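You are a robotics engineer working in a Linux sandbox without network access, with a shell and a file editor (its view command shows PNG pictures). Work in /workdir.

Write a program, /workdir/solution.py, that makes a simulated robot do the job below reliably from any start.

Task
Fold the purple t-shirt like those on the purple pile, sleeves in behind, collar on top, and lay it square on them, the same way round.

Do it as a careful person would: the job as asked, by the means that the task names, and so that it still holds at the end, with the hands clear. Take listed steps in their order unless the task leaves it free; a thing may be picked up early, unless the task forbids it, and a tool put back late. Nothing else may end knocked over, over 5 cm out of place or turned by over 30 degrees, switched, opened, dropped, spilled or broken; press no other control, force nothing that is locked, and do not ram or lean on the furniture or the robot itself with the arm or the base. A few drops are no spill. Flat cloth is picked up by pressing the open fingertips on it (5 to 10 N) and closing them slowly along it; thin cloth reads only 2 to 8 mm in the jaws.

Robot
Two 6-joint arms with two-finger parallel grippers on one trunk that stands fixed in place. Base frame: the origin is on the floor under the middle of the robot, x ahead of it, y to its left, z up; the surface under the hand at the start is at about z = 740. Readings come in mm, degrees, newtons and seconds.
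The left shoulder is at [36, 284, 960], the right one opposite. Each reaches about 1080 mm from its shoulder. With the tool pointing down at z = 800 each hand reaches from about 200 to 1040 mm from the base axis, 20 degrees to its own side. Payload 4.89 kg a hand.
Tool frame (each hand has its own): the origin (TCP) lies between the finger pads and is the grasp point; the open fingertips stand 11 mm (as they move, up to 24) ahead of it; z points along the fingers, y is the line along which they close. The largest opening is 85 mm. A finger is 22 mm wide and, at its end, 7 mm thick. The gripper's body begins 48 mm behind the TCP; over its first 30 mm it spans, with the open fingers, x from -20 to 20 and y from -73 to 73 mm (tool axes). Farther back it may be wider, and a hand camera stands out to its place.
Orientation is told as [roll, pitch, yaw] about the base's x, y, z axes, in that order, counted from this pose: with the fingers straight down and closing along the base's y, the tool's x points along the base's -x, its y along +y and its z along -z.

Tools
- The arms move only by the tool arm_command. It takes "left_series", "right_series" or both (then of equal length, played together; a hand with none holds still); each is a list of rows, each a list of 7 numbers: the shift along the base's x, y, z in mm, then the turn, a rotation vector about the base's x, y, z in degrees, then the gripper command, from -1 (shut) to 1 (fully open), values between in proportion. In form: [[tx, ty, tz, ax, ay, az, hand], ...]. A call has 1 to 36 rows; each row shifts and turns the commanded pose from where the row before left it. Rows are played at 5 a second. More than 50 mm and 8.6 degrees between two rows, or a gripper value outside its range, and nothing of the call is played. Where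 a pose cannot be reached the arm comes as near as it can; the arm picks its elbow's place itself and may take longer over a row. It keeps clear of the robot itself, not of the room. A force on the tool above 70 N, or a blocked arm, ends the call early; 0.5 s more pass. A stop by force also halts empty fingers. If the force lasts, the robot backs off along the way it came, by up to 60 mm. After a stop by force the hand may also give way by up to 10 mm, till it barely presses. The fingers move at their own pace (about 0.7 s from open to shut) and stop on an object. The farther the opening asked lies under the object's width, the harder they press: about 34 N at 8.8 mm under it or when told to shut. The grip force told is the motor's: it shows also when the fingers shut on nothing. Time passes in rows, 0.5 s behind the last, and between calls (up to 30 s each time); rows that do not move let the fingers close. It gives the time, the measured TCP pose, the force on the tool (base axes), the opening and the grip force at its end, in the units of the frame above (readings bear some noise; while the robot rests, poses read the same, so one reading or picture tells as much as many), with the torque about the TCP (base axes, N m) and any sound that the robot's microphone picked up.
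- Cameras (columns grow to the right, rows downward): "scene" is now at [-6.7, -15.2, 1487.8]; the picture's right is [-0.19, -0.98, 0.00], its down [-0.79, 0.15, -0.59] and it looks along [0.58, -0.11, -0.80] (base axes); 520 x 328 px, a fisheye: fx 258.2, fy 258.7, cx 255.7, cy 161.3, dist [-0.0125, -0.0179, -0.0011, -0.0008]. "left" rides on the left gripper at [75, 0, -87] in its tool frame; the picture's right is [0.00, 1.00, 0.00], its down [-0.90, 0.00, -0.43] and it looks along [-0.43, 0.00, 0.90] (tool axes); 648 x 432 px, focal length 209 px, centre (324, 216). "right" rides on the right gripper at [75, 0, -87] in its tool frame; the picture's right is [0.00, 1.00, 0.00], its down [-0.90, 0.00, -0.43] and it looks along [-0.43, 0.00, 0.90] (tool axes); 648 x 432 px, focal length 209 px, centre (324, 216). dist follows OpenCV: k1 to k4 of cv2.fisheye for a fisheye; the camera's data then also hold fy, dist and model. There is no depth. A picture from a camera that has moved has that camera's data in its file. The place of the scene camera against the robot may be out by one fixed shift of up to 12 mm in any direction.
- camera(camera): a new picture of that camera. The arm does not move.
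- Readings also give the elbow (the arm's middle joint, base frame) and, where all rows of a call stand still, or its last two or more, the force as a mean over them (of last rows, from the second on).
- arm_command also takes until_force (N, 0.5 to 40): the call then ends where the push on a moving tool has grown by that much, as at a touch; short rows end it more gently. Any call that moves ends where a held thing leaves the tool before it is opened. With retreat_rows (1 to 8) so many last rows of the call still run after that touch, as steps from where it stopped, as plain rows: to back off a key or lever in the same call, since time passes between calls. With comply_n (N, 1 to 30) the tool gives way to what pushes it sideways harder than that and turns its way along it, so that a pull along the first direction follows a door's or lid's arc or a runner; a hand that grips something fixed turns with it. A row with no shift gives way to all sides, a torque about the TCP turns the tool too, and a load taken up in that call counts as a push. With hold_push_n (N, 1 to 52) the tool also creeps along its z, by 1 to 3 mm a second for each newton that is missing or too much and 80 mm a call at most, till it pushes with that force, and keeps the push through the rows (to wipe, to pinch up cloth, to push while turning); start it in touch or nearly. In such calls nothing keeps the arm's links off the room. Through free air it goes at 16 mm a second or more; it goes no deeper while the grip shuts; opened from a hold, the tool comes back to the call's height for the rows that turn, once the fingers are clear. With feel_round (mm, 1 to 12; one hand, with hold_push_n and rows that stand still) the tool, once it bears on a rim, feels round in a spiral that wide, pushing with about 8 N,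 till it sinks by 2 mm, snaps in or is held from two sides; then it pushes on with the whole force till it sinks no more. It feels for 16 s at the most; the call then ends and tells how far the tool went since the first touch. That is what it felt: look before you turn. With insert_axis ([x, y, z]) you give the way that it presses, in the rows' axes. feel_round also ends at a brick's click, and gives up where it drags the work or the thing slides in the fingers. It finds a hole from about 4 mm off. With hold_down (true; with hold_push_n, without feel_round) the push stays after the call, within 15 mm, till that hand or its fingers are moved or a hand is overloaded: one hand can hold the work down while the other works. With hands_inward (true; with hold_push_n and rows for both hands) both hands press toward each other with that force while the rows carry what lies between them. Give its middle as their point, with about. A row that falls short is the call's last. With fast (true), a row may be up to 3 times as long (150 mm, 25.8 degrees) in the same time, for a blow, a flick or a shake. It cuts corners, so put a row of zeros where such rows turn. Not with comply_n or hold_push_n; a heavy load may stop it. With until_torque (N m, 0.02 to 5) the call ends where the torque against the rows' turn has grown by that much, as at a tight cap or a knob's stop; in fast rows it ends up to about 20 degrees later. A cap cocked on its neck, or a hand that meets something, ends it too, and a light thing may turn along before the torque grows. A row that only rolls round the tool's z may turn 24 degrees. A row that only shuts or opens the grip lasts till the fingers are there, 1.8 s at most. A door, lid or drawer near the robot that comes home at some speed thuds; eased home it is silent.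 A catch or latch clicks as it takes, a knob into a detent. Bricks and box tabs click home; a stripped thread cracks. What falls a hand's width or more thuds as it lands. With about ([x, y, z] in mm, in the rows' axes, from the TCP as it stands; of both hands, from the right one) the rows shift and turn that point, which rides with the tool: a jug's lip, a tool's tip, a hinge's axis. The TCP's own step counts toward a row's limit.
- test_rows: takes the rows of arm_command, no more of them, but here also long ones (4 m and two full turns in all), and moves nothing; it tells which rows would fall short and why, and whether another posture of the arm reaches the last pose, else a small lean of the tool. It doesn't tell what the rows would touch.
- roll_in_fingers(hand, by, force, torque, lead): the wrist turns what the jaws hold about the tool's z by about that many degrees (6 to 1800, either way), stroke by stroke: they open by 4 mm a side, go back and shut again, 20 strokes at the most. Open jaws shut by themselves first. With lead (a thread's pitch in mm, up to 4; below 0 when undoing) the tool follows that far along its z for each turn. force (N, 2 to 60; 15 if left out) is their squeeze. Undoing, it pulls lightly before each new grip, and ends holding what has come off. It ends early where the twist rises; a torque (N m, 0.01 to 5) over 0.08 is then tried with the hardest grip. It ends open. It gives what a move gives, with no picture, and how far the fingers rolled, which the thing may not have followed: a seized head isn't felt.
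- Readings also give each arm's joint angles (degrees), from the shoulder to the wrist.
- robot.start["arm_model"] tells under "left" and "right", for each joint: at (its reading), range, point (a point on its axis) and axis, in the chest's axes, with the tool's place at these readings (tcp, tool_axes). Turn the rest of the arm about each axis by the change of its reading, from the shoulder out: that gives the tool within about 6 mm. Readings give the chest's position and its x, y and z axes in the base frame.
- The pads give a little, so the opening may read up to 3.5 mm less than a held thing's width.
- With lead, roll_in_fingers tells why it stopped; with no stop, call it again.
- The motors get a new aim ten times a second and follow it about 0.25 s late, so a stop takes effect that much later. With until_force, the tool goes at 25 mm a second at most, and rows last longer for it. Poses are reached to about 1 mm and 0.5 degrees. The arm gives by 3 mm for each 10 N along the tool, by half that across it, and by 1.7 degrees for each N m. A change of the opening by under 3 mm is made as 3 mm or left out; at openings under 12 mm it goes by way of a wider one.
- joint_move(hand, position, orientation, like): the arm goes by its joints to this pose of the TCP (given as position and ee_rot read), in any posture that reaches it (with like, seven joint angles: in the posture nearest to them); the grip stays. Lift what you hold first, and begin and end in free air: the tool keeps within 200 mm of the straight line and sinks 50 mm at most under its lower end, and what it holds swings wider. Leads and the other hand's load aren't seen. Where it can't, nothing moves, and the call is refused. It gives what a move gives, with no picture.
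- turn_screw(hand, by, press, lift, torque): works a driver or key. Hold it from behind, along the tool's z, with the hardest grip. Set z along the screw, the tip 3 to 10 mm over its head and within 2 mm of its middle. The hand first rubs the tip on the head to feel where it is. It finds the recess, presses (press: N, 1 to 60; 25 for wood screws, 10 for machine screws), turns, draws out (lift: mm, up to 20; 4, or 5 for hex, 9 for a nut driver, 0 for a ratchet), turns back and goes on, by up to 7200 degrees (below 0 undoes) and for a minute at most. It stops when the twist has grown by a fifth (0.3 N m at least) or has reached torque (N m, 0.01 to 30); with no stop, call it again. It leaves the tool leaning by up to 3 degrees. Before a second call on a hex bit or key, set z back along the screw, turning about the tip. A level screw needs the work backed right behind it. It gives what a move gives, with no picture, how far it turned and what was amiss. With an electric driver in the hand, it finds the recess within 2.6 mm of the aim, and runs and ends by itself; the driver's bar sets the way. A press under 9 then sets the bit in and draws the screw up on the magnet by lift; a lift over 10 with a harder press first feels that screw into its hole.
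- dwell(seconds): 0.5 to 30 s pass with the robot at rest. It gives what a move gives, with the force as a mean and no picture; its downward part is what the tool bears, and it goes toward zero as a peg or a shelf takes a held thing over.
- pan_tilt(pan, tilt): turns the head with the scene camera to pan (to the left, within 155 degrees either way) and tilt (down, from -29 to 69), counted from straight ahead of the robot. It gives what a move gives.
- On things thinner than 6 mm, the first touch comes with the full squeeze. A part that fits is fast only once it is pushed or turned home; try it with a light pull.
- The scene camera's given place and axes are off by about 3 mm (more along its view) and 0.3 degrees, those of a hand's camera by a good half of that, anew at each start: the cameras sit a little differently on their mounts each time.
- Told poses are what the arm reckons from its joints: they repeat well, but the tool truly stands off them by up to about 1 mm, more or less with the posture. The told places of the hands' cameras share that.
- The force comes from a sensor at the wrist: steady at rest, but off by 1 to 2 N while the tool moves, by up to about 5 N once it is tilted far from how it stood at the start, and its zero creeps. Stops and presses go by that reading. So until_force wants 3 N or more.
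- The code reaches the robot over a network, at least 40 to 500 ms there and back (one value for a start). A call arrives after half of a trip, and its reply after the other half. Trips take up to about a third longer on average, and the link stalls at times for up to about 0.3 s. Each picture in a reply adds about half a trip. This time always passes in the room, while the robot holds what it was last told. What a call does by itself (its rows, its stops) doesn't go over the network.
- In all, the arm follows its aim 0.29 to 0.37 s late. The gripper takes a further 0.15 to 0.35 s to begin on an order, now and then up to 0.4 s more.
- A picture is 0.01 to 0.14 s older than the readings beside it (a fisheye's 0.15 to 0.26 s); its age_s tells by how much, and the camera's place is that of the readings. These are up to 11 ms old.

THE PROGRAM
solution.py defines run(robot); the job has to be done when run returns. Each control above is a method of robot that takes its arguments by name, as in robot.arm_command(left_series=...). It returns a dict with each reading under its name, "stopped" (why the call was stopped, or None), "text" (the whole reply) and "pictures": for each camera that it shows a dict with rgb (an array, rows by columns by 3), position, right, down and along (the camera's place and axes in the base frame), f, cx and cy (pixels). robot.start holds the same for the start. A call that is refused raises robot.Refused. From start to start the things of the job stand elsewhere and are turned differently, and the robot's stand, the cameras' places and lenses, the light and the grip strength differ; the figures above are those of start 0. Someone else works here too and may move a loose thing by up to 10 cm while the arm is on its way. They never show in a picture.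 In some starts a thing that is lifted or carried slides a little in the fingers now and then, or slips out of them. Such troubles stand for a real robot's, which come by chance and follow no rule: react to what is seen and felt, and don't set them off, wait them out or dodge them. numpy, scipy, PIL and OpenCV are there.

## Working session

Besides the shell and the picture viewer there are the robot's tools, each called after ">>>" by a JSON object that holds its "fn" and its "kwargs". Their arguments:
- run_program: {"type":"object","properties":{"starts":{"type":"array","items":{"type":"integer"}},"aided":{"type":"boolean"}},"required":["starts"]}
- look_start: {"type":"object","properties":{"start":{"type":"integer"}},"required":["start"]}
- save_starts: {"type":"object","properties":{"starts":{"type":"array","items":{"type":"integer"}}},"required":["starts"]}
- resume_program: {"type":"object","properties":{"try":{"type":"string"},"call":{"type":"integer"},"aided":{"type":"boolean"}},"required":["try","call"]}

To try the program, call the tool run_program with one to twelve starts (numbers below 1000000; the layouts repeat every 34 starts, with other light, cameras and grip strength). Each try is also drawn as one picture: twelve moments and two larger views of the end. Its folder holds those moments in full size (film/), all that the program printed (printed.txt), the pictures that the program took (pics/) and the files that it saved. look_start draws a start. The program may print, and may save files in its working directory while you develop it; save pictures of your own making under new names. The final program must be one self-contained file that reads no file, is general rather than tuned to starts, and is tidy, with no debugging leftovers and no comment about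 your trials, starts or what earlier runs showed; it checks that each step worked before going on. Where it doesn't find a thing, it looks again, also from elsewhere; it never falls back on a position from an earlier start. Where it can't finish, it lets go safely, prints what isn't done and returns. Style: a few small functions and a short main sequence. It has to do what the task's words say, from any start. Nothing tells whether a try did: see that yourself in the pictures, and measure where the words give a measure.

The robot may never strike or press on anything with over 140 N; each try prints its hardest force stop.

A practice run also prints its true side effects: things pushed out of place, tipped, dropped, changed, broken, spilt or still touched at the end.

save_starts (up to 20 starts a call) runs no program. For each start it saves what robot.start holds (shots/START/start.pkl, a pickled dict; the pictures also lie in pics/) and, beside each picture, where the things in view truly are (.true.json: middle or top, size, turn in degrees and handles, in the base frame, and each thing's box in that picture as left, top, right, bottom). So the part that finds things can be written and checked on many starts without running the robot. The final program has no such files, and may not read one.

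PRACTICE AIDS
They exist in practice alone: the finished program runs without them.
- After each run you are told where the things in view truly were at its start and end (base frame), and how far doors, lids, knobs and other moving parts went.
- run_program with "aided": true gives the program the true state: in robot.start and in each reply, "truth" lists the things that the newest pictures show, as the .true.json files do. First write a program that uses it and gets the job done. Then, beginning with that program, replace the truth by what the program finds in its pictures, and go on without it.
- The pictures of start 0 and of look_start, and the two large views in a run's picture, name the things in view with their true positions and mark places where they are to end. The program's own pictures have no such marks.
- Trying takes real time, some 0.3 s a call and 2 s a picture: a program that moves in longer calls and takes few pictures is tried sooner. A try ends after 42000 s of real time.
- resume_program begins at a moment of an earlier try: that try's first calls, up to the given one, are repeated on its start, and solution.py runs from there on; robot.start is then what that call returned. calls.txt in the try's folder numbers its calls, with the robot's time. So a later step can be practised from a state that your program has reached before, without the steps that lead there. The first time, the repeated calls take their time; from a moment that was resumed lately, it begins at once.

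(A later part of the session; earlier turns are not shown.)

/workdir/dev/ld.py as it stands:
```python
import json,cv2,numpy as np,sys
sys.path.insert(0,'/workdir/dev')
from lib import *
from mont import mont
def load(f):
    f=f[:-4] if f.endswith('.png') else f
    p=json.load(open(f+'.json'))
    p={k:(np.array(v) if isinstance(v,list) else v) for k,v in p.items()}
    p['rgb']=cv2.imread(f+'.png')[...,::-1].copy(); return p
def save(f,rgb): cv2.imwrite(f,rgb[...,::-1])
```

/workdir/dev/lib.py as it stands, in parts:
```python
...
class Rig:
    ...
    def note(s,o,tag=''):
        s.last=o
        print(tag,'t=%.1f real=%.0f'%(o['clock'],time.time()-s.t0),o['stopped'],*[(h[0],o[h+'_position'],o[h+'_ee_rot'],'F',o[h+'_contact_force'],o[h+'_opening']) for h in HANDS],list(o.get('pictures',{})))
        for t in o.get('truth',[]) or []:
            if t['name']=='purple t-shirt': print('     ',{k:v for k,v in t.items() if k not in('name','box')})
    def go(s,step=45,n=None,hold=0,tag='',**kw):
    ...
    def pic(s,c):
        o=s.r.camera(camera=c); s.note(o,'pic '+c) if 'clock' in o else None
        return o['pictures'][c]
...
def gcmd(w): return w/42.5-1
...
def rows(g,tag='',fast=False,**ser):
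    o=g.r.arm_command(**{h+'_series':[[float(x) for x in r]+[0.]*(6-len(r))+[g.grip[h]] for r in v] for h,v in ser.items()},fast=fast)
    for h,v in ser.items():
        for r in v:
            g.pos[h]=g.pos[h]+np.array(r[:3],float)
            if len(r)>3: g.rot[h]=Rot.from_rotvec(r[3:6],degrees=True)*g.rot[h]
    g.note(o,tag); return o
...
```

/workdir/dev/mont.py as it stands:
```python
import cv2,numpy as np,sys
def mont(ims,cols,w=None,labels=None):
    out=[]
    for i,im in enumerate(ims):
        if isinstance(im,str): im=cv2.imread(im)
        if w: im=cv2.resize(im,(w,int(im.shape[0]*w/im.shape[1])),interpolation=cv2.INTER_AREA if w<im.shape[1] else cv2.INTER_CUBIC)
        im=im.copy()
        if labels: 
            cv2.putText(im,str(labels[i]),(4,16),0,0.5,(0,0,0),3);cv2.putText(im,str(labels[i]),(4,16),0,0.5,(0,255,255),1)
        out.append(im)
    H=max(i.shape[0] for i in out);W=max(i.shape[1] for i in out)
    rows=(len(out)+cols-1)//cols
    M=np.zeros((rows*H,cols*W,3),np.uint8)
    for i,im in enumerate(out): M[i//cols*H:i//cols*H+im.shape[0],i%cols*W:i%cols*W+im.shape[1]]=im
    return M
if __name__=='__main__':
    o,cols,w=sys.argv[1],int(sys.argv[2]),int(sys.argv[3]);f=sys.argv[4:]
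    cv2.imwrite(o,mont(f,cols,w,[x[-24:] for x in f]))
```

View /workdir/pics/a.png

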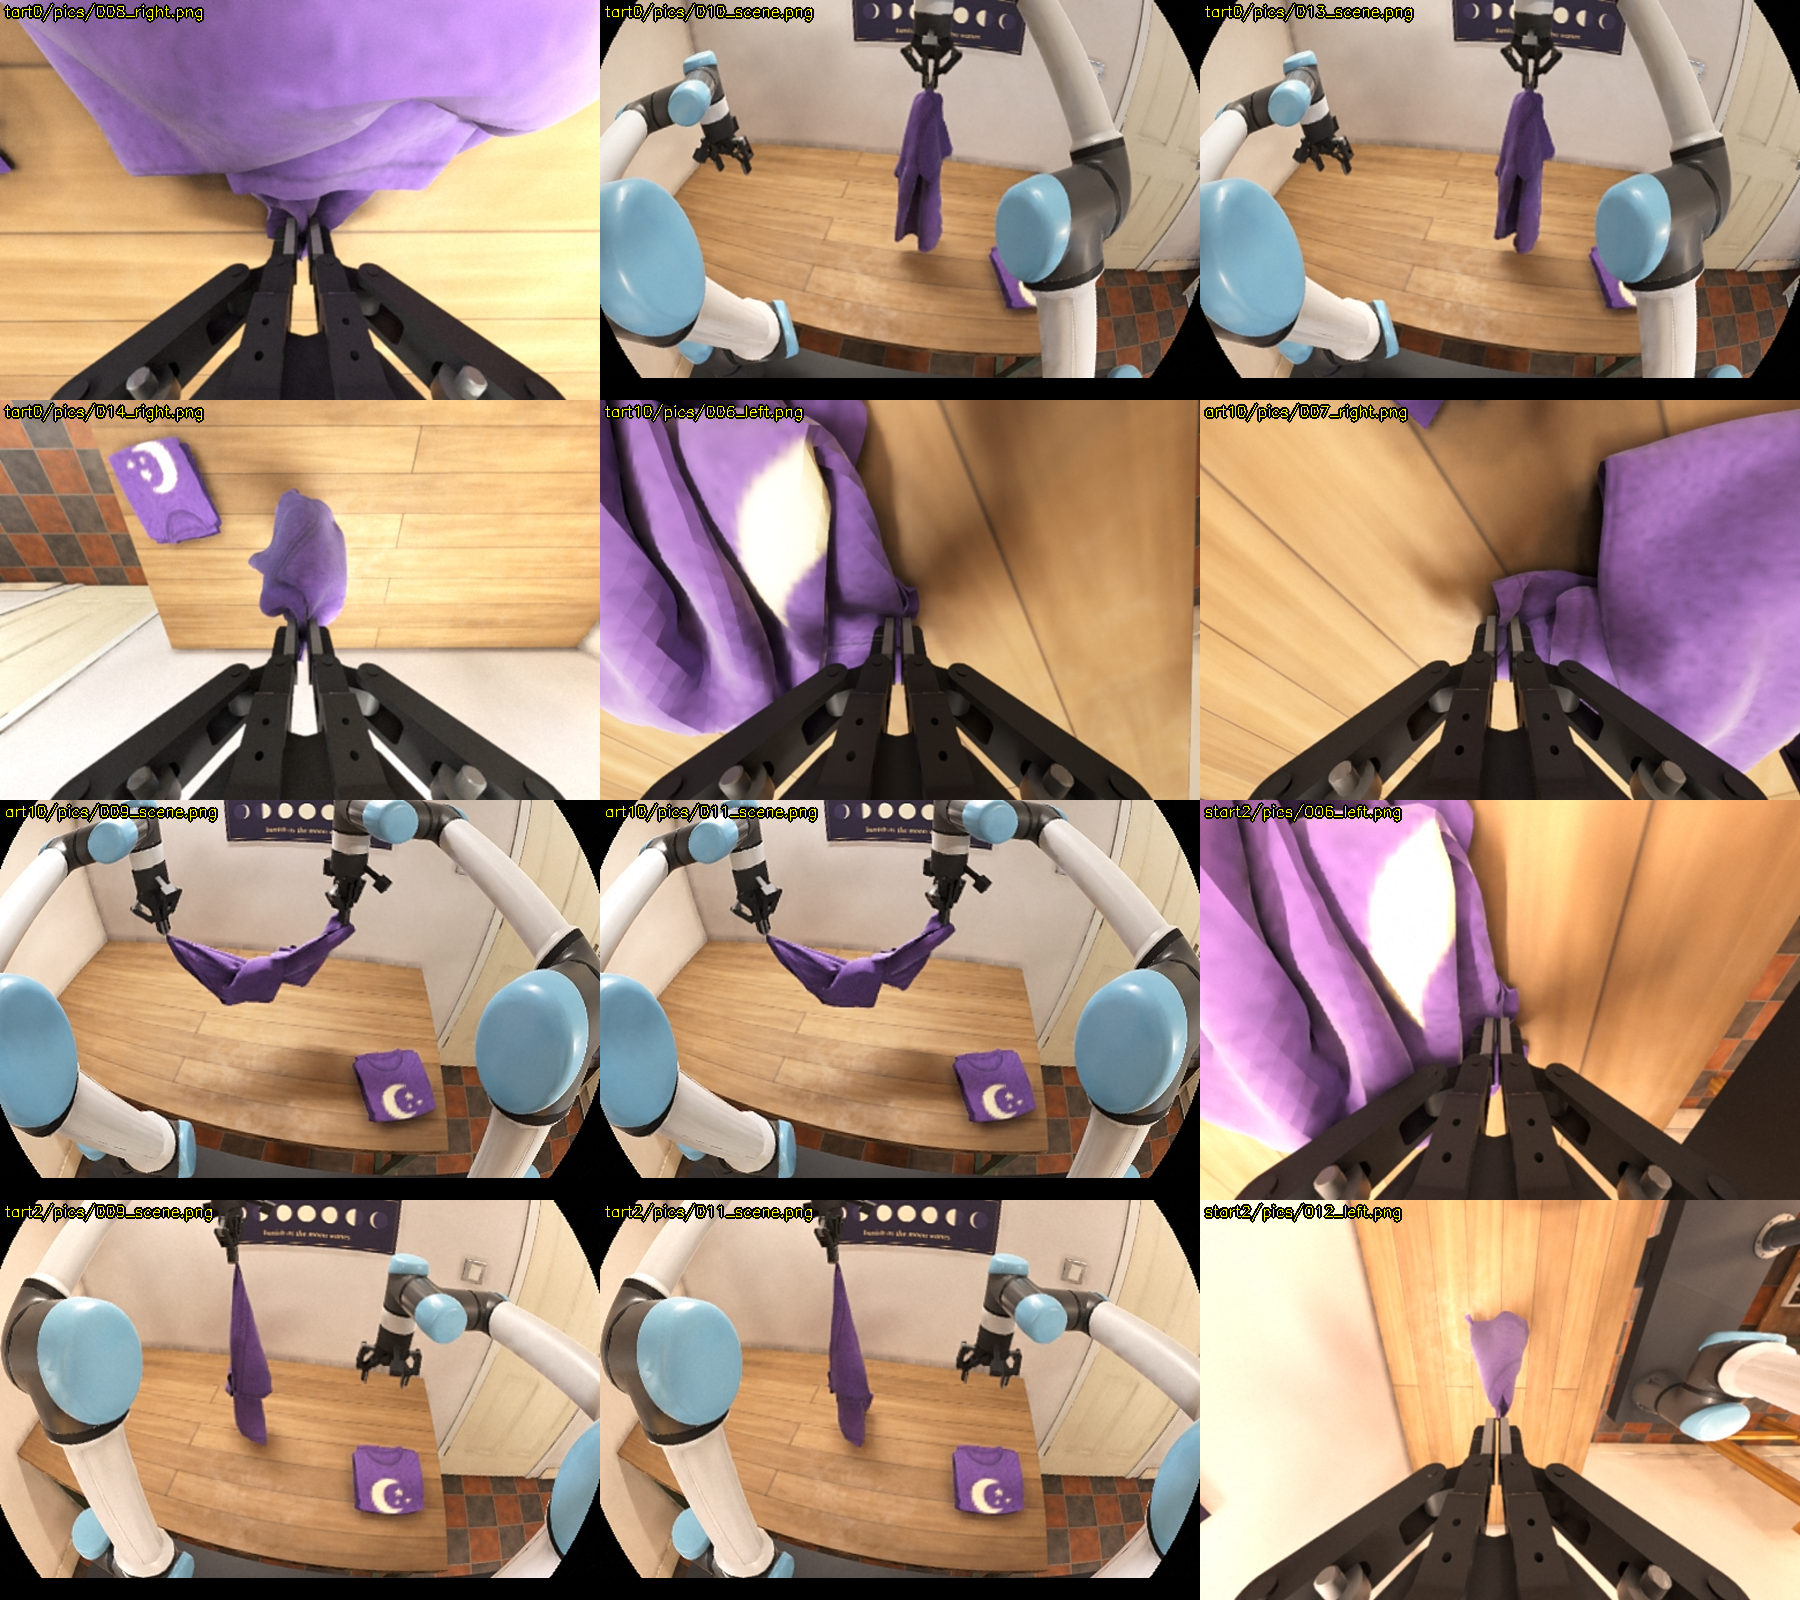

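```bash
cd /workdir
cat > dev/e3.py <<'E'
def run(robot):
    import os
    sid=int(os.getcwd().split('start')[-1].split('_')[0]); print(sid,time.ctime())
    g=Rig(robot); robot.pan_tilt(pan=25,tilt=45)
    if sid==0:
        for w in (85,60,45,30,15,0):
            g.go(left=dict(p=[550,400,772],g=gcmd(w)),hold=2,tag='over')
            g.go(left=dict(p=[550,400,740]),until_force=5,tag='touch %d'%w)
            o=robot.arm_command(left_series=[[0]*6+[gcmd(w)]]*4,hold_push_n=7); g.note(o,'HOLD %d'%w); g.pos['left']=np.array(o['left_position'])
    if sid==4:
        w=45;a=gcmd(w)
        for name,r in (('one',[[0]*6+[a]]+[[0]*6+[-1]]),('tiny',[[0]*6+[a]]+[[0.1,0,0,0,0,0,a+(-1-a)*(i+1)/5] for i in range(5)]+[[0.1,0,0,0,0,0,-1]]*2),('tiny0',[[0.3,0,0,0,0,0,a+(-1-a)*(i+1)/5] for i in range(5)])):
            g.go(left=dict(p=[550,450,790],g=a),hold=2,tag='over')
            g.go(left=dict(p=[550,450,764]),tag='down')
            o=robot.arm_command(left_series=r,hold_push_n=7); g.note(o,'HOLD '+name); g.pos['left']=np.array(o['left_position']); g.grip['left']=-1
            print(o['text'].split('head pan')[1])
        for z in (762,760,758):
            g.go(left=dict(p=[550,450,790],g=a),hold=2,tag='over')
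            g.go(left=dict(p=[550,450,z]),tag='down %d'%z)
            g.go(left=dict(p=[550,450,z+3],g=-1),n=5,tag='close')
    if sid==7:
        a=gcmd(45)
        for t in (20,35,42):
            g.go(left=dict(p=[950,400,800],r=[0,-t,0],g=a),tag='over %d'%t)
            g.go(left=dict(p=[950,400,770]),tag='over %d'%t)
            g.go(left=dict(p=[950,400,740]),until_force=5,tag='touch')
            try:
                o=robot.arm_command(left_series=[[0]*6+[a]]*2+[[0]*6+[-1]],hold_push_n=7,insert_axis=[0,0,-1]); g.note(o,'HOLD'); g.pos['left']=np.array(o['left_position']); print(o['left_ft_torque'],o['text'].split('head pan')[1])
            except robot.Refused as e: print('refused',e)
            g.pic('left')
        g.pic('scene')
        g.go(left=dict(p=[950,400,800],r=[0,-35,0],g=a))
        for d in (100,130,150,170):
            o=robot.test_rows(left_series=[[d,0,-35,0,0,0,a]]); print(d,{k:v for k,v in o.items()})
    if sid==12:
        g.go(left=dict(p=[600,200,950]),right=dict(p=[600,-200,950]))
        for l,r in (([0,-150,0],[0,150,0]),([0,-130,0],[0,130,0]),([0,-120,0],[0,120,0]),([-150,-200,0],[150,200,0]),([-150,-300,0],[150,100,0]),([-150,-400,0],[150,0,0]),([200,0,0],[-150,400,0]),([200,100,0],[-150,500,0])):
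            o=robot.test_rows(left_series=[l+[0,0,0,1]],right_series=[r+[0,0,0,1]]); print(l,r,o['text'])
        rows(g,'fast',True,left=[[100,0,0]]*2+[[0,0,0]]+[[-100,0,0]]*2)
        rows(g,'fast',True,left=[[0,0,140]]*2+[[0,0,0]]+[[0,0,-140]]*2)
        rows(g,'slow',False,left=[[0,0,49]]*5)
        g.go(left=dict(p=[600,200,950],r=[0,0,170]),tag='yaw'); print(g.last['left_joint angles'])
        g.go(left=dict(r=[0,0,0]),tag='yaw')
        g.go(left=dict(r=[0,0,-170]),tag='yaw'); print(g.last['left_joint angles'])
E
cat dev/lib.py dev/e3.py > solution.py; lscpu | grep -E "Model name|Flags" | cut -c1-1500; ls $(python3 -c "import numpy,os;print(os.path.dirname(os.path.dirname(numpy.__file__)))")
```

```text
OpenGL
PIL
__pycache__
absl
absl_py-2.2.2.dist-info
etils
etils-1.12.0.dist-info
fsspec
fsspec-2024.12.0.dist-info
glfw
glfw-2.10.0.dist-info
importlib_resources
importlib_resources-6.4.4.dist-info
mujoco
mujoco-3.10.0.dist-info
mujoco.libs
numpy
numpy-2.3.5.dist-info
numpy.libs
pillow-12.3.0.dist-info
pillow.libs
pyopengl-3.1.10.dist-info
scipy
scipy-1.16.1.dist-info
scipy.libs
typing_extensions-4.15.0.dist-info
typing_extensions.py
zipp
zipp-3.21.0.dist-infobash: lscpu: command not found
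```

>>> {"fn": "run_program", "kwargs": {"starts": [0,4,7,12]}}

```text
start 0: the program ran to its end; ended at 35 s after 19 calls; force stops 0; side effects: none; picture: runs/006_start0/film.png
truly, at the start (base frame, mm): purple t-shirt middle [530.0, -15.0, 766.0], its own corners (two of the hem, then the upper outer ends) [[435.0, 20.0, 742.0], [568.0, -80.0, 742.0], [583.0, -57.0, 756.0], [497.0, 57.0, 741.0]], the middle of its top edge [645.0, -64.0, 748.0], 20% lying open; folded purple t-shirt middle [500.0, -315.0, 771.0], turned -76.0 degrees; folded purple t-shirt middle [511.0, -302.0, 750.0], turned -78.0 degrees
truly, at the end (base frame, mm): purple t-shirt middle [530.0, -15.0, 766.0], its own corners (two of the hem, then the upper outer ends) [[435.0, 20.0, 742.0], [568.0, -80.0, 742.0], [583.0, -57.0, 756.0], [497.0, 57.0, 741.0]], the middle of its top edge [645.0, -64.0, 748.0], 20% lying open; folded purple t-shirt middle [500.0, -315.0, 771.0], turned -76.0 degrees; folded purple t-shirt middle [511.0, -302.0, 750.0], turned -78.0 degrees
the row's line, as far along as the tool got ('l', [550.3, 400.0, 761.8], [0.1, 0.1, 0.0], 'F', [0.5, -0.1, 1.7], 44.8) ('r', [506.3, -241.1, 1104.6], [0.0, 0.0, -0.1], 'F', [0.6, 0.1, -0.1], 85.2) []
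HOLD 45 t=19.7 real=46 None ('l', [550.2, 400.0, 761.8], [0.1, 0.0, 0.0], 'F', [-1.7, -0.1, 8.7], 44.8) ('r', [506.0, -241.2, 1104.7], [0.0, 0.0, -0.1], 'F', [0.5, 0.1, -0.2], 85.2) []
over t=21.3 real=50 None ('l', [550.0, 400.4, 769.6], [0.1, 0.0, 0.0], 'F', [0.1, 0.0, -0.4], 30.5) ('r', [506.2, -241.1, 1104.6], [0.0, 0.0, -0.1], 'F', [0.6, 0.1, 0.2], 85.2) []
touch 30 t=22.9 real=54 stopped in row 1 (left hand): the force on the tool changed by as much as was asked; the commanded pose now lies on the row's line, as far along as the tool got ('l', [550.3, 400.3, 763.5], [0.1, 0.1, 0.0], 'F', [-0.2, -0.3, 1.4], 30.5) ('r', [506.3, -241.2, 1104.6], [0.0, 0.0, -0.1], 'F', [0.2, 0.5, 0.0], 85.2) []
HOLD 30 t=24.8 real=59 None ('l', [550.3, 400.3, 763.5], [0.1, 0.0, 0.0], 'F', [-1.4, -0.1, 6.0], 30.5) ('r', [506.1, -241.2, 1104.7], [0.0, 0.0, -0.1], 'F', [0.1, 0.7, 0.1], 85.2) []
over t=26.5 real=64 None ('l', [549.5, 399.8, 769.6], [0.1, 0.1, 0.0], 'F', [-0.3, -0.1, -0.1], 14.5) ('r', [506.2, -241.2, 1104.6], [0.0, 0.0, -0.1], 'F', [0.2, 0.5, 0.0], 85.2) []
touch 15 t=28.1 real=69 stopped in row 1 (left hand): the force on the tool changed by as much as was asked; the commanded pose now lies on the row's line, as far along as the tool got ('l', [549.7, 400.1, 764.5], [0.1, 0.1, 0.0], 'F', [0.4, -0.2, 1.5], 14.5) ('r', [506.3, -241.2, 1104.6], [0.0, 0.0, -0.1], 'F', [0.1, 0.2, -0.1], 85.2) []
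HOLD 15 t=30.0 real=74 None ('l', [549.6, 400.1, 764.5], [0.1, 0.1, 0.0], 'F', [-1.2, -0.2, 5.9], 14.5) ('r', [506.1, -241.2, 1104.7], [0.0, 0.0, -0.1], 'F', [-0.1, 0.6, 0.2], 85.2) []
over t=31.7 real=79 None ('l', [549.8, 399.2, 769.8], [0.1, 0.1, 0.0], 'F', [-0.1, 0.0, -0.2], 0.0) ('r', [506.2, -241.1, 1104.6], [0.0, 0.0, -0.1], 'F', [0.2, 0.4, 0.0], 85.2) []
touch 0 t=33.3 real=84 stopped in row 1 (left hand): the force on the tool changed by as much as was asked; the commanded pose now lies on the row's line, as far along as the tool got ('l', [550.0, 399.1, 764.0], [0.1, 0.1, 0.0], 'F', [0.1, -0.1, 0.4], 0.0) ('r', [506.3, -241.1, 1104.6], [0.0, 0.0, -0.1], 'F', [-0.1, 0.8, 0.1], 85.2) []
HOLD 0 t=35.1 real=89 None ('l', [549.9, 399.1, 764.0], [0.1, 0.1, 0.0], 'F', [-1.6, -0.5, 5.8], 0.0) ('r', [506.1, -241.2, 1104.7], [0.0, 0.0, -0.1], 'F', [0.0, 0.7, 0.1], 85.2) []

start 4: the program ran to its end; ended at 32 s after 19 calls; force stops 0; side effects: none; picture: runs/006_start4/film.png
truly, at the start (base frame, mm): purple t-shirt middle [476.0, 45.0, 766.0], its own corners (two of the hem, then the upper outer ends) [[382.0, 81.0, 742.0], [513.0, -21.0, 742.0], [529.0, 2.0, 756.0], [444.0, 116.0, 741.0]], the middle of its top edge [590.0, -6.0, 748.0], 20% lying open; folded purple t-shirt middle [482.0, -256.0, 771.0], turned -71.0 degrees; folded purple t-shirt middle [491.0, -243.0, 750.0], turned -74.0 degrees
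truly, at the end (base frame, mm): purple t-shirt middle [476.0, 45.0, 766.0], its own corners (two of the hem, then the upper outer ends) [[382.0, 81.0, 742.0], [513.0, -21.0, 742.0], [529.0, 2.0, 756.0], [444.0, 116.0, 741.0]], the middle of its top edge [590.0, -6.0, 748.0], 20% lying open; folded purple t-shirt middle [482.0, -256.0, 771.0], turned -71.0 degrees; folded purple t-shirt middle [491.0, -243.0, 750.0], turned -74.0 degrees
3 (left hand): the held thing left the tool; the commanded pose is now the measured one
over t=13.5 real=33 None ('l', [550.6, 449.9, 789.4], [0.0, 0.0, 0.0], 'F', [0.0, 0.0, -0.8], 45.6) ('r', [599.2, -187.5, 1053.4], [0.0, 0.0, 0.0], 'F', [0.9, 1.7, 0.4], 85.2) []
down t=14.5 real=36 None ('l', [550.4, 449.6, 763.8], [0.0, 0.0, 0.0], 'F', [-0.1, -0.1, 0.0], 45.6) ('r', [599.2, -187.4, 1053.4], [0.0, 0.0, 0.0], 'F', [1.0, 1.6, -0.4], 85.2) []
HOLD tiny0 t=17.8 real=43 None ('l', [551.1, 450.1, 763.9], [0.0, 0.0, -0.1], 'F', [-3.1, -0.3, 5.7], 0.0) ('r', [599.0, -187.5, 1053.5], [0.0, 0.0, 0.0], 'F', [0.9, 1.6, -0.3], 85.2) []
, tilt: [25.1, 45.1]
over t=19.3 real=48 None ('l', [550.1, 449.9, 788.0], [0.1, -0.1, -0.1], 'F', [0.3, 0.0, -0.5], 44.9) ('r', [599.2, -187.4, 1053.4], [0.0, 0.0, 0.0], 'F', [0.9, 1.3, -0.5], 85.2) []
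down 762 t=20.3 real=50 None ('l', [550.3, 449.8, 761.9], [0.0, -0.1, -0.1], 'F', [-2.0, -0.5, 6.1], 44.9) ('r', [599.1, -187.5, 1053.5], [0.0, 0.0, 0.0], 'F', [0.8, 1.3, -0.4], 85.2) []
close t=23.8 real=60 None ('l', [550.5, 449.8, 764.0], [0.0, 0.0, -0.1], 'F', [-0.2, 0.0, 3.4], 0.0) ('r', [599.1, -187.5, 1053.5], [0.0, 0.0, 0.0], 'F', [0.7, 1.2, -0.5], 85.2) []
over t=25.3 real=65 None ('l', [550.3, 449.4, 788.4], [0.0, 0.0, -0.1], 'F', [-0.1, 0.2, -0.3], 45.6) ('r', [599.2, -187.4, 1053.4], [0.0, 0.0, 0.0], 'F', [0.6, 1.2, -0.4], 85.2) []
down 760 t=27.1 real=70 None ('l', [550.7, 450.0, 761.5], [0.0, 0.0, -0.1], 'F', [-1.6, 0.3, 8.6], 46.4) ('r', [599.0, -187.6, 1053.5], [0.0, 0.0, 0.0], 'F', [1.3, 1.0, -0.2], 85.2) []
close t=28.5 real=74 stopped in row 1 (left hand): the held thing left the tool; the commanded pose is now the measured one ('l', [550.9, 450.0, 763.5], [0.0, 0.0, -0.1], 'F', [0.0, 0.3, 1.3], 32.4) ('r', [599.1, -187.5, 1053.5], [0.0, 0.0, 0.0], 'F', [1.0, 0.9, -0.3], 85.2) []
over t=29.9 real=77 None ('l', [549.5, 450.3, 789.8], [0.0, 0.0, -0.1], 'F', [0.1, -0.1, -0.4], 45.6) ('r', [599.1, -187.4, 1053.4], [0.0, 0.0, 0.0], 'F', [0.8, 0.4, -0.2], 85.2) []
down 758 t=30.9 real=81 None ('l', [549.7, 450.4, 761.6], [0.1, 0.0, 0.0], 'F', [-3.3, -0.9, 12.3], 46.4) ('r', [599.0, -187.5, 1053.5], [0.0, 0.0, 0.0], 'F', [1.8, 1.0, -0.5], 85.2) []
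close t=32.2 real=84 stopped in row 1 (left hand): the held thing left the tool; the commanded pose is now the measured one ('l', [549.8, 450.0, 763.1], [0.0, 0.0, -0.1], 'F', [0.5, -0.1, 0.4], 36.4) ('r', [599.2, -187.5, 1053.4], [0.0, 0.0, 0.0], 'F', [1.2, 0.6, -0.8], 85.2) []

start 7: the program ran to its end; ended at 27 s after 22 calls; force stops 0; side effects: none; picture: runs/006_start7/film.png
truly, at the start (base frame, mm): purple t-shirt middle [630.0, 44.0, 766.0], its own corners (two of the hem, then the upper outer ends) [[568.0, 122.0, 742.0], [629.0, -32.0, 742.0], [654.0, -20.0, 756.0], [640.0, 121.0, 741.0]], the middle of its top edge [703.0, -58.0, 748.0], 20% lying open; folded purple t-shirt middle [681.0, -274.0, 771.0], turned -93.0 degrees; folded purple t-shirt middle [690.0, -274.0, 750.0], turned -96.0 degrees
truly, at the end (base frame, mm): purple t-shirt middle [630.0, 44.0, 766.0], its own corners (two of the hem, then the upper outer ends) [[568.0, 122.0, 742.0], [629.0, -32.0, 742.0], [654.0, -20.0, 756.0], [640.0, 121.0, 741.0]], the middle of its top edge [703.0, -58.0, 748.0], 20% lying open; folded purple t-shirt middle [681.0, -274.0, 771.0], turned -93.0 degrees; folded purple t-shirt middle [690.0, -274.0, 750.0], turned -96.0 degrees
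6.7], [0.2, -34.9, -0.1], 'F', [1.4, -2.9, 0.7], 44.9) ('r', [689.3, -339.9, 1035.0], [0.0, 0.0, 0.0], 'F', [-0.4, 0.2, -0.3], 85.2) []
touch t=13.9 real=35 stopped in row 1 (left hand): the force on the tool changed by as much as was asked; the commanded pose now lies on the row's line, as far along as the tool got ('l', [949.9, 399.8, 764.4], [0.1, -34.8, -0.1], 'F', [1.2, -3.1, 1.0], 45.1) ('r', [689.4, -339.9, 1034.9], [0.0, 0.0, 0.0], 'F', [-0.5, 0.2, 0.0], 85.2) []
HOLD t=16.4 real=41 None ('l', [949.8, 399.2, 766.1], [-0.3, -35.2, 0.0], 'F', [-0.8, -5.4, 7.3], 0.0) ('r', [689.1, -340.0, 1035.1], [0.0, 0.0, 0.0], 'F', [-0.3, 0.2, 0.0], 85.2) []
[0.31, 0.2, 0.25] , tilt: [25.0, 45.1]
over 42 t=18.3 real=45 None ('l', [950.3, 401.3, 796.4], [0.1, -42.0, -0.1], 'F', [1.8, -3.6, 0.1], 45.6) ('r', [689.4, -339.8, 1034.9], [0.0, 0.0, 0.0], 'F', [-0.1, 0.1, 0.3], 85.2) []
over 42 t=19.3 real=48 None ('l', [950.3, 401.3, 766.5], [0.1, -42.1, -0.1], 'F', [1.4, -3.6, 0.4], 45.6) ('r', [689.3, -340.0, 1035.0], [0.0, 0.0, 0.0], 'F', [-0.5, 0.2, 0.4], 85.2) []
touch t=20.6 real=51 stopped in row 1 (left hand): the force on the tool changed by as much as was asked; the commanded pose now lies on the row's line, as far along as the tool got ('l', [950.2, 401.2, 763.9], [0.1, -42.0, -0.1], 'F', [2.2, -3.9, 1.0], 45.6) ('r', [689.4, -339.9, 1034.9], [0.0, 0.0, 0.0], 'F', [-0.3, 0.3, 0.4], 85.2) []
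HOLD t=23.2 real=59 None ('l', [950.6, 402.5, 765.2], [0.1, -42.4, 0.1], 'F', [0.8, -1.5, 6.9], 0.0) ('r', [689.2, -339.9, 1035.1], [0.0, 0.0, 0.0], 'F', [-0.3, 0.4, 0.4], 85.2) []
[0.5, 0.16, 0.37] , tilt: [25.0, 45.1]
 t=25.5 real=68 None ('l', [949.8, 398.5, 796.2], [0.0, -35.1, 0.0], 'F', [1.1, -3.1, 0.1], 45.1) ('r', [689.4, -339.9, 1034.9], [0.0, 0.0, 0.0], 'F', [-0.3, 0.2, 0.2], 85.2) []
100 {'stopped': None, 'text': 'every row is in reach', 'every row is in reach': '', 'pictures': {}}
130 {'stopped': None, 'text': 'every row is in reach', 'every row is in reach': '', 'pictures': {}}
150 {'stopped': None, 'text': 'every row is in reach', 'every row is in reach': '', 'pictures': {}}
170 {'stopped': None, 'text': 'left hand would fall short: row 1 (row 1: joint 3 at its end (1 is at the shoulder); short by 14.0 mm and 0.0 degrees; no clear posture reaches the last pose from here)', 'left hand would fall short': 'row 1 (row 1: joint 3 at its end (1 is at the shoulder); short by 14.0 mm and 0.0 degrees; no clear posture reaches the last pose from here)', 'pictures': {}}

start 12: the program ran to its end; ended at 28 s after 16 calls; force stops 0; side effects: none; picture: runs/006_start12/film.png
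truly, at the start (base frame, mm): purple t-shirt middle [616.0, 68.0, 766.0], its own corners (two of the hem, then the upper outer ends) [[544.0, 138.0, 742.0], [625.0, -7.0, 742.0], [648.0, 8.0, 756.0], [615.0, 147.0, 741.0]], the middle of its top edge [702.0, -23.0, 748.0], 20% lying open; folded purple t-shirt middle [721.0, -194.0, 771.0], turned -86.0 degrees; folded purple t-shirt middle [733.0, -187.0, 750.0], turned -88.0 degrees
truly, at the end (base frame, mm): purple t-shirt middle [616.0, 68.0, 766.0], its own corners (two of the hem, then the upper outer ends) [[544.0, 138.0, 742.0], [625.0, -7.0, 742.0], [648.0, 8.0, 756.0], [615.0, 147.0, 741.0]], the middle of its top edge [702.0, -23.0, 748.0], 20% lying open; folded purple t-shirt middle [721.0, -194.0, 771.0], turned -86.0 degrees; folded purple t-shirt middle [733.0, -187.0, 750.0], turned -88.0 degrees
12 Thu Dec 31 15:11:42 2026
 t=4.0 real=9 None ('l', [600.3, 200.8, 950.1], [0.0, 0.0, 0.1], 'F', [0.2, 0.5, 0.5], 85.2) ('r', [599.7, -200.4, 950.1], [0.0, -0.1, 0.0], 'F', [0.1, 0.2, 0.1], 85.2) []
[0, -150, 0] [0, 150, 0] every row is in reach
[0, -130, 0] [0, 130, 0] every row is in reach
[0, -120, 0] [0, 120, 0] every row is in reach
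[-150, -200, 0] [150, 200, 0] every row is in reach
[-150, -300, 0] [150, 100, 0] every row is in reach
[-150, -400, 0] [150, 0, 0] every row is in reach
[200, 0, 0] [-150, 400, 0] every row is in reach
[200, 100, 0] [-150, 500, 0] left hand would fall short: row 1 (row 1: the arm would meet the other arm; short by 4.0 mm and 0.0 degrees; another posture of the arm reaches the last pose)
fast t=8.7 real=21 None ('l', [600.4, 199.9, 950.3], [0.1, 0.1, 0.1], 'F', [0.3, 0.2, 0.0], 85.2) ('r', [599.8, -200.2, 949.9], [0.0, -0.1, 0.0], 'F', [-0.1, -0.2, -0.2], 85.2) []
fast t=10.6 real=25 None ('l', [599.6, 199.6, 951.4], [0.1, 0.2, 0.1], 'F', [1.0, 0.2, 0.5], 85.2) ('r', [599.6, -200.2, 950.0], [0.1, -0.1, 0.0], 'F', [-0.3, -0.2, 0.1], 85.2) []
slow t=12.5 real=30 None ('l', [599.8, 199.4, 1195.2], [0.1, 0.0, 0.1], 'F', [0.5, 0.1, -0.3], 85.2) ('r', [599.8, -200.4, 949.9], [0.0, -0.1, 0.0], 'F', [-0.1, -0.1, -0.1], 85.2) []
yaw t=17.8 real=41 None ('l', [600.1, 200.9, 955.0], [0.3, 0.0, 166.8], 'F', [0.1, -0.2, 0.6], 85.2) ('r', [599.7, -200.5, 949.9], [0.0, -0.1, 0.0], 'F', [-0.4, -0.1, 0.1], 85.2) []
[8.7, 15.7, 0.0, 100.4, 116.1, 89.7, 175.4]
yaw t=23.1 real=53 None ('l', [599.8, 200.6, 955.0], [0.3, 0.1, -3.4], 'F', [0.9, -0.1, 0.3], 85.2) ('r', [599.8, -200.5, 949.9], [0.0, -0.1, 0.0], 'F', [-0.2, -0.1, -0.2], 85.2) []
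yaw t=28.4 real=67 None ('l', [599.8, 200.5, 955.1], [0.0, -0.1, -173.7], 'F', [0.4, -0.2, 0.1], 85.2) ('r', [599.8, -200.5, 949.9], [0.0, -0.1, 0.0], 'F', [-0.3, 0.0, 0.1], 85.2) []
[8.8, 15.7, 0.0, 100.3, 115.9, 90.0, -164.9]
```

```bash
cd /workdir
python3 - <<'E'
import sys;sys.path.insert(0,'dev')
from ld import *
import pickle
ims=[]
for i in [0,3,5,13,19,28,33,12]:
    for c in ('scene','right'):
        p=load(f'shots/{i}/pics/000_{c}')
        f=cv2.GaussianBlur(p['rgb'].astype(np.float32),(0,0),1)+4
        l=np.log(f)
        a=l[...,0]-l[...,1]; b=l[...,1]-l[...,2]
        v=np.dstack([a*400+20,b*300+40,np.zeros_like(a)]).clip(0,255).astype(np.uint8)
        ims+= [cv2.resize(p['rgb'],(450,300)),cv2.resize(v,(450,300))]
save('pics/a.png',mont(ims,4,400))
E
```

```text
(no output)
```

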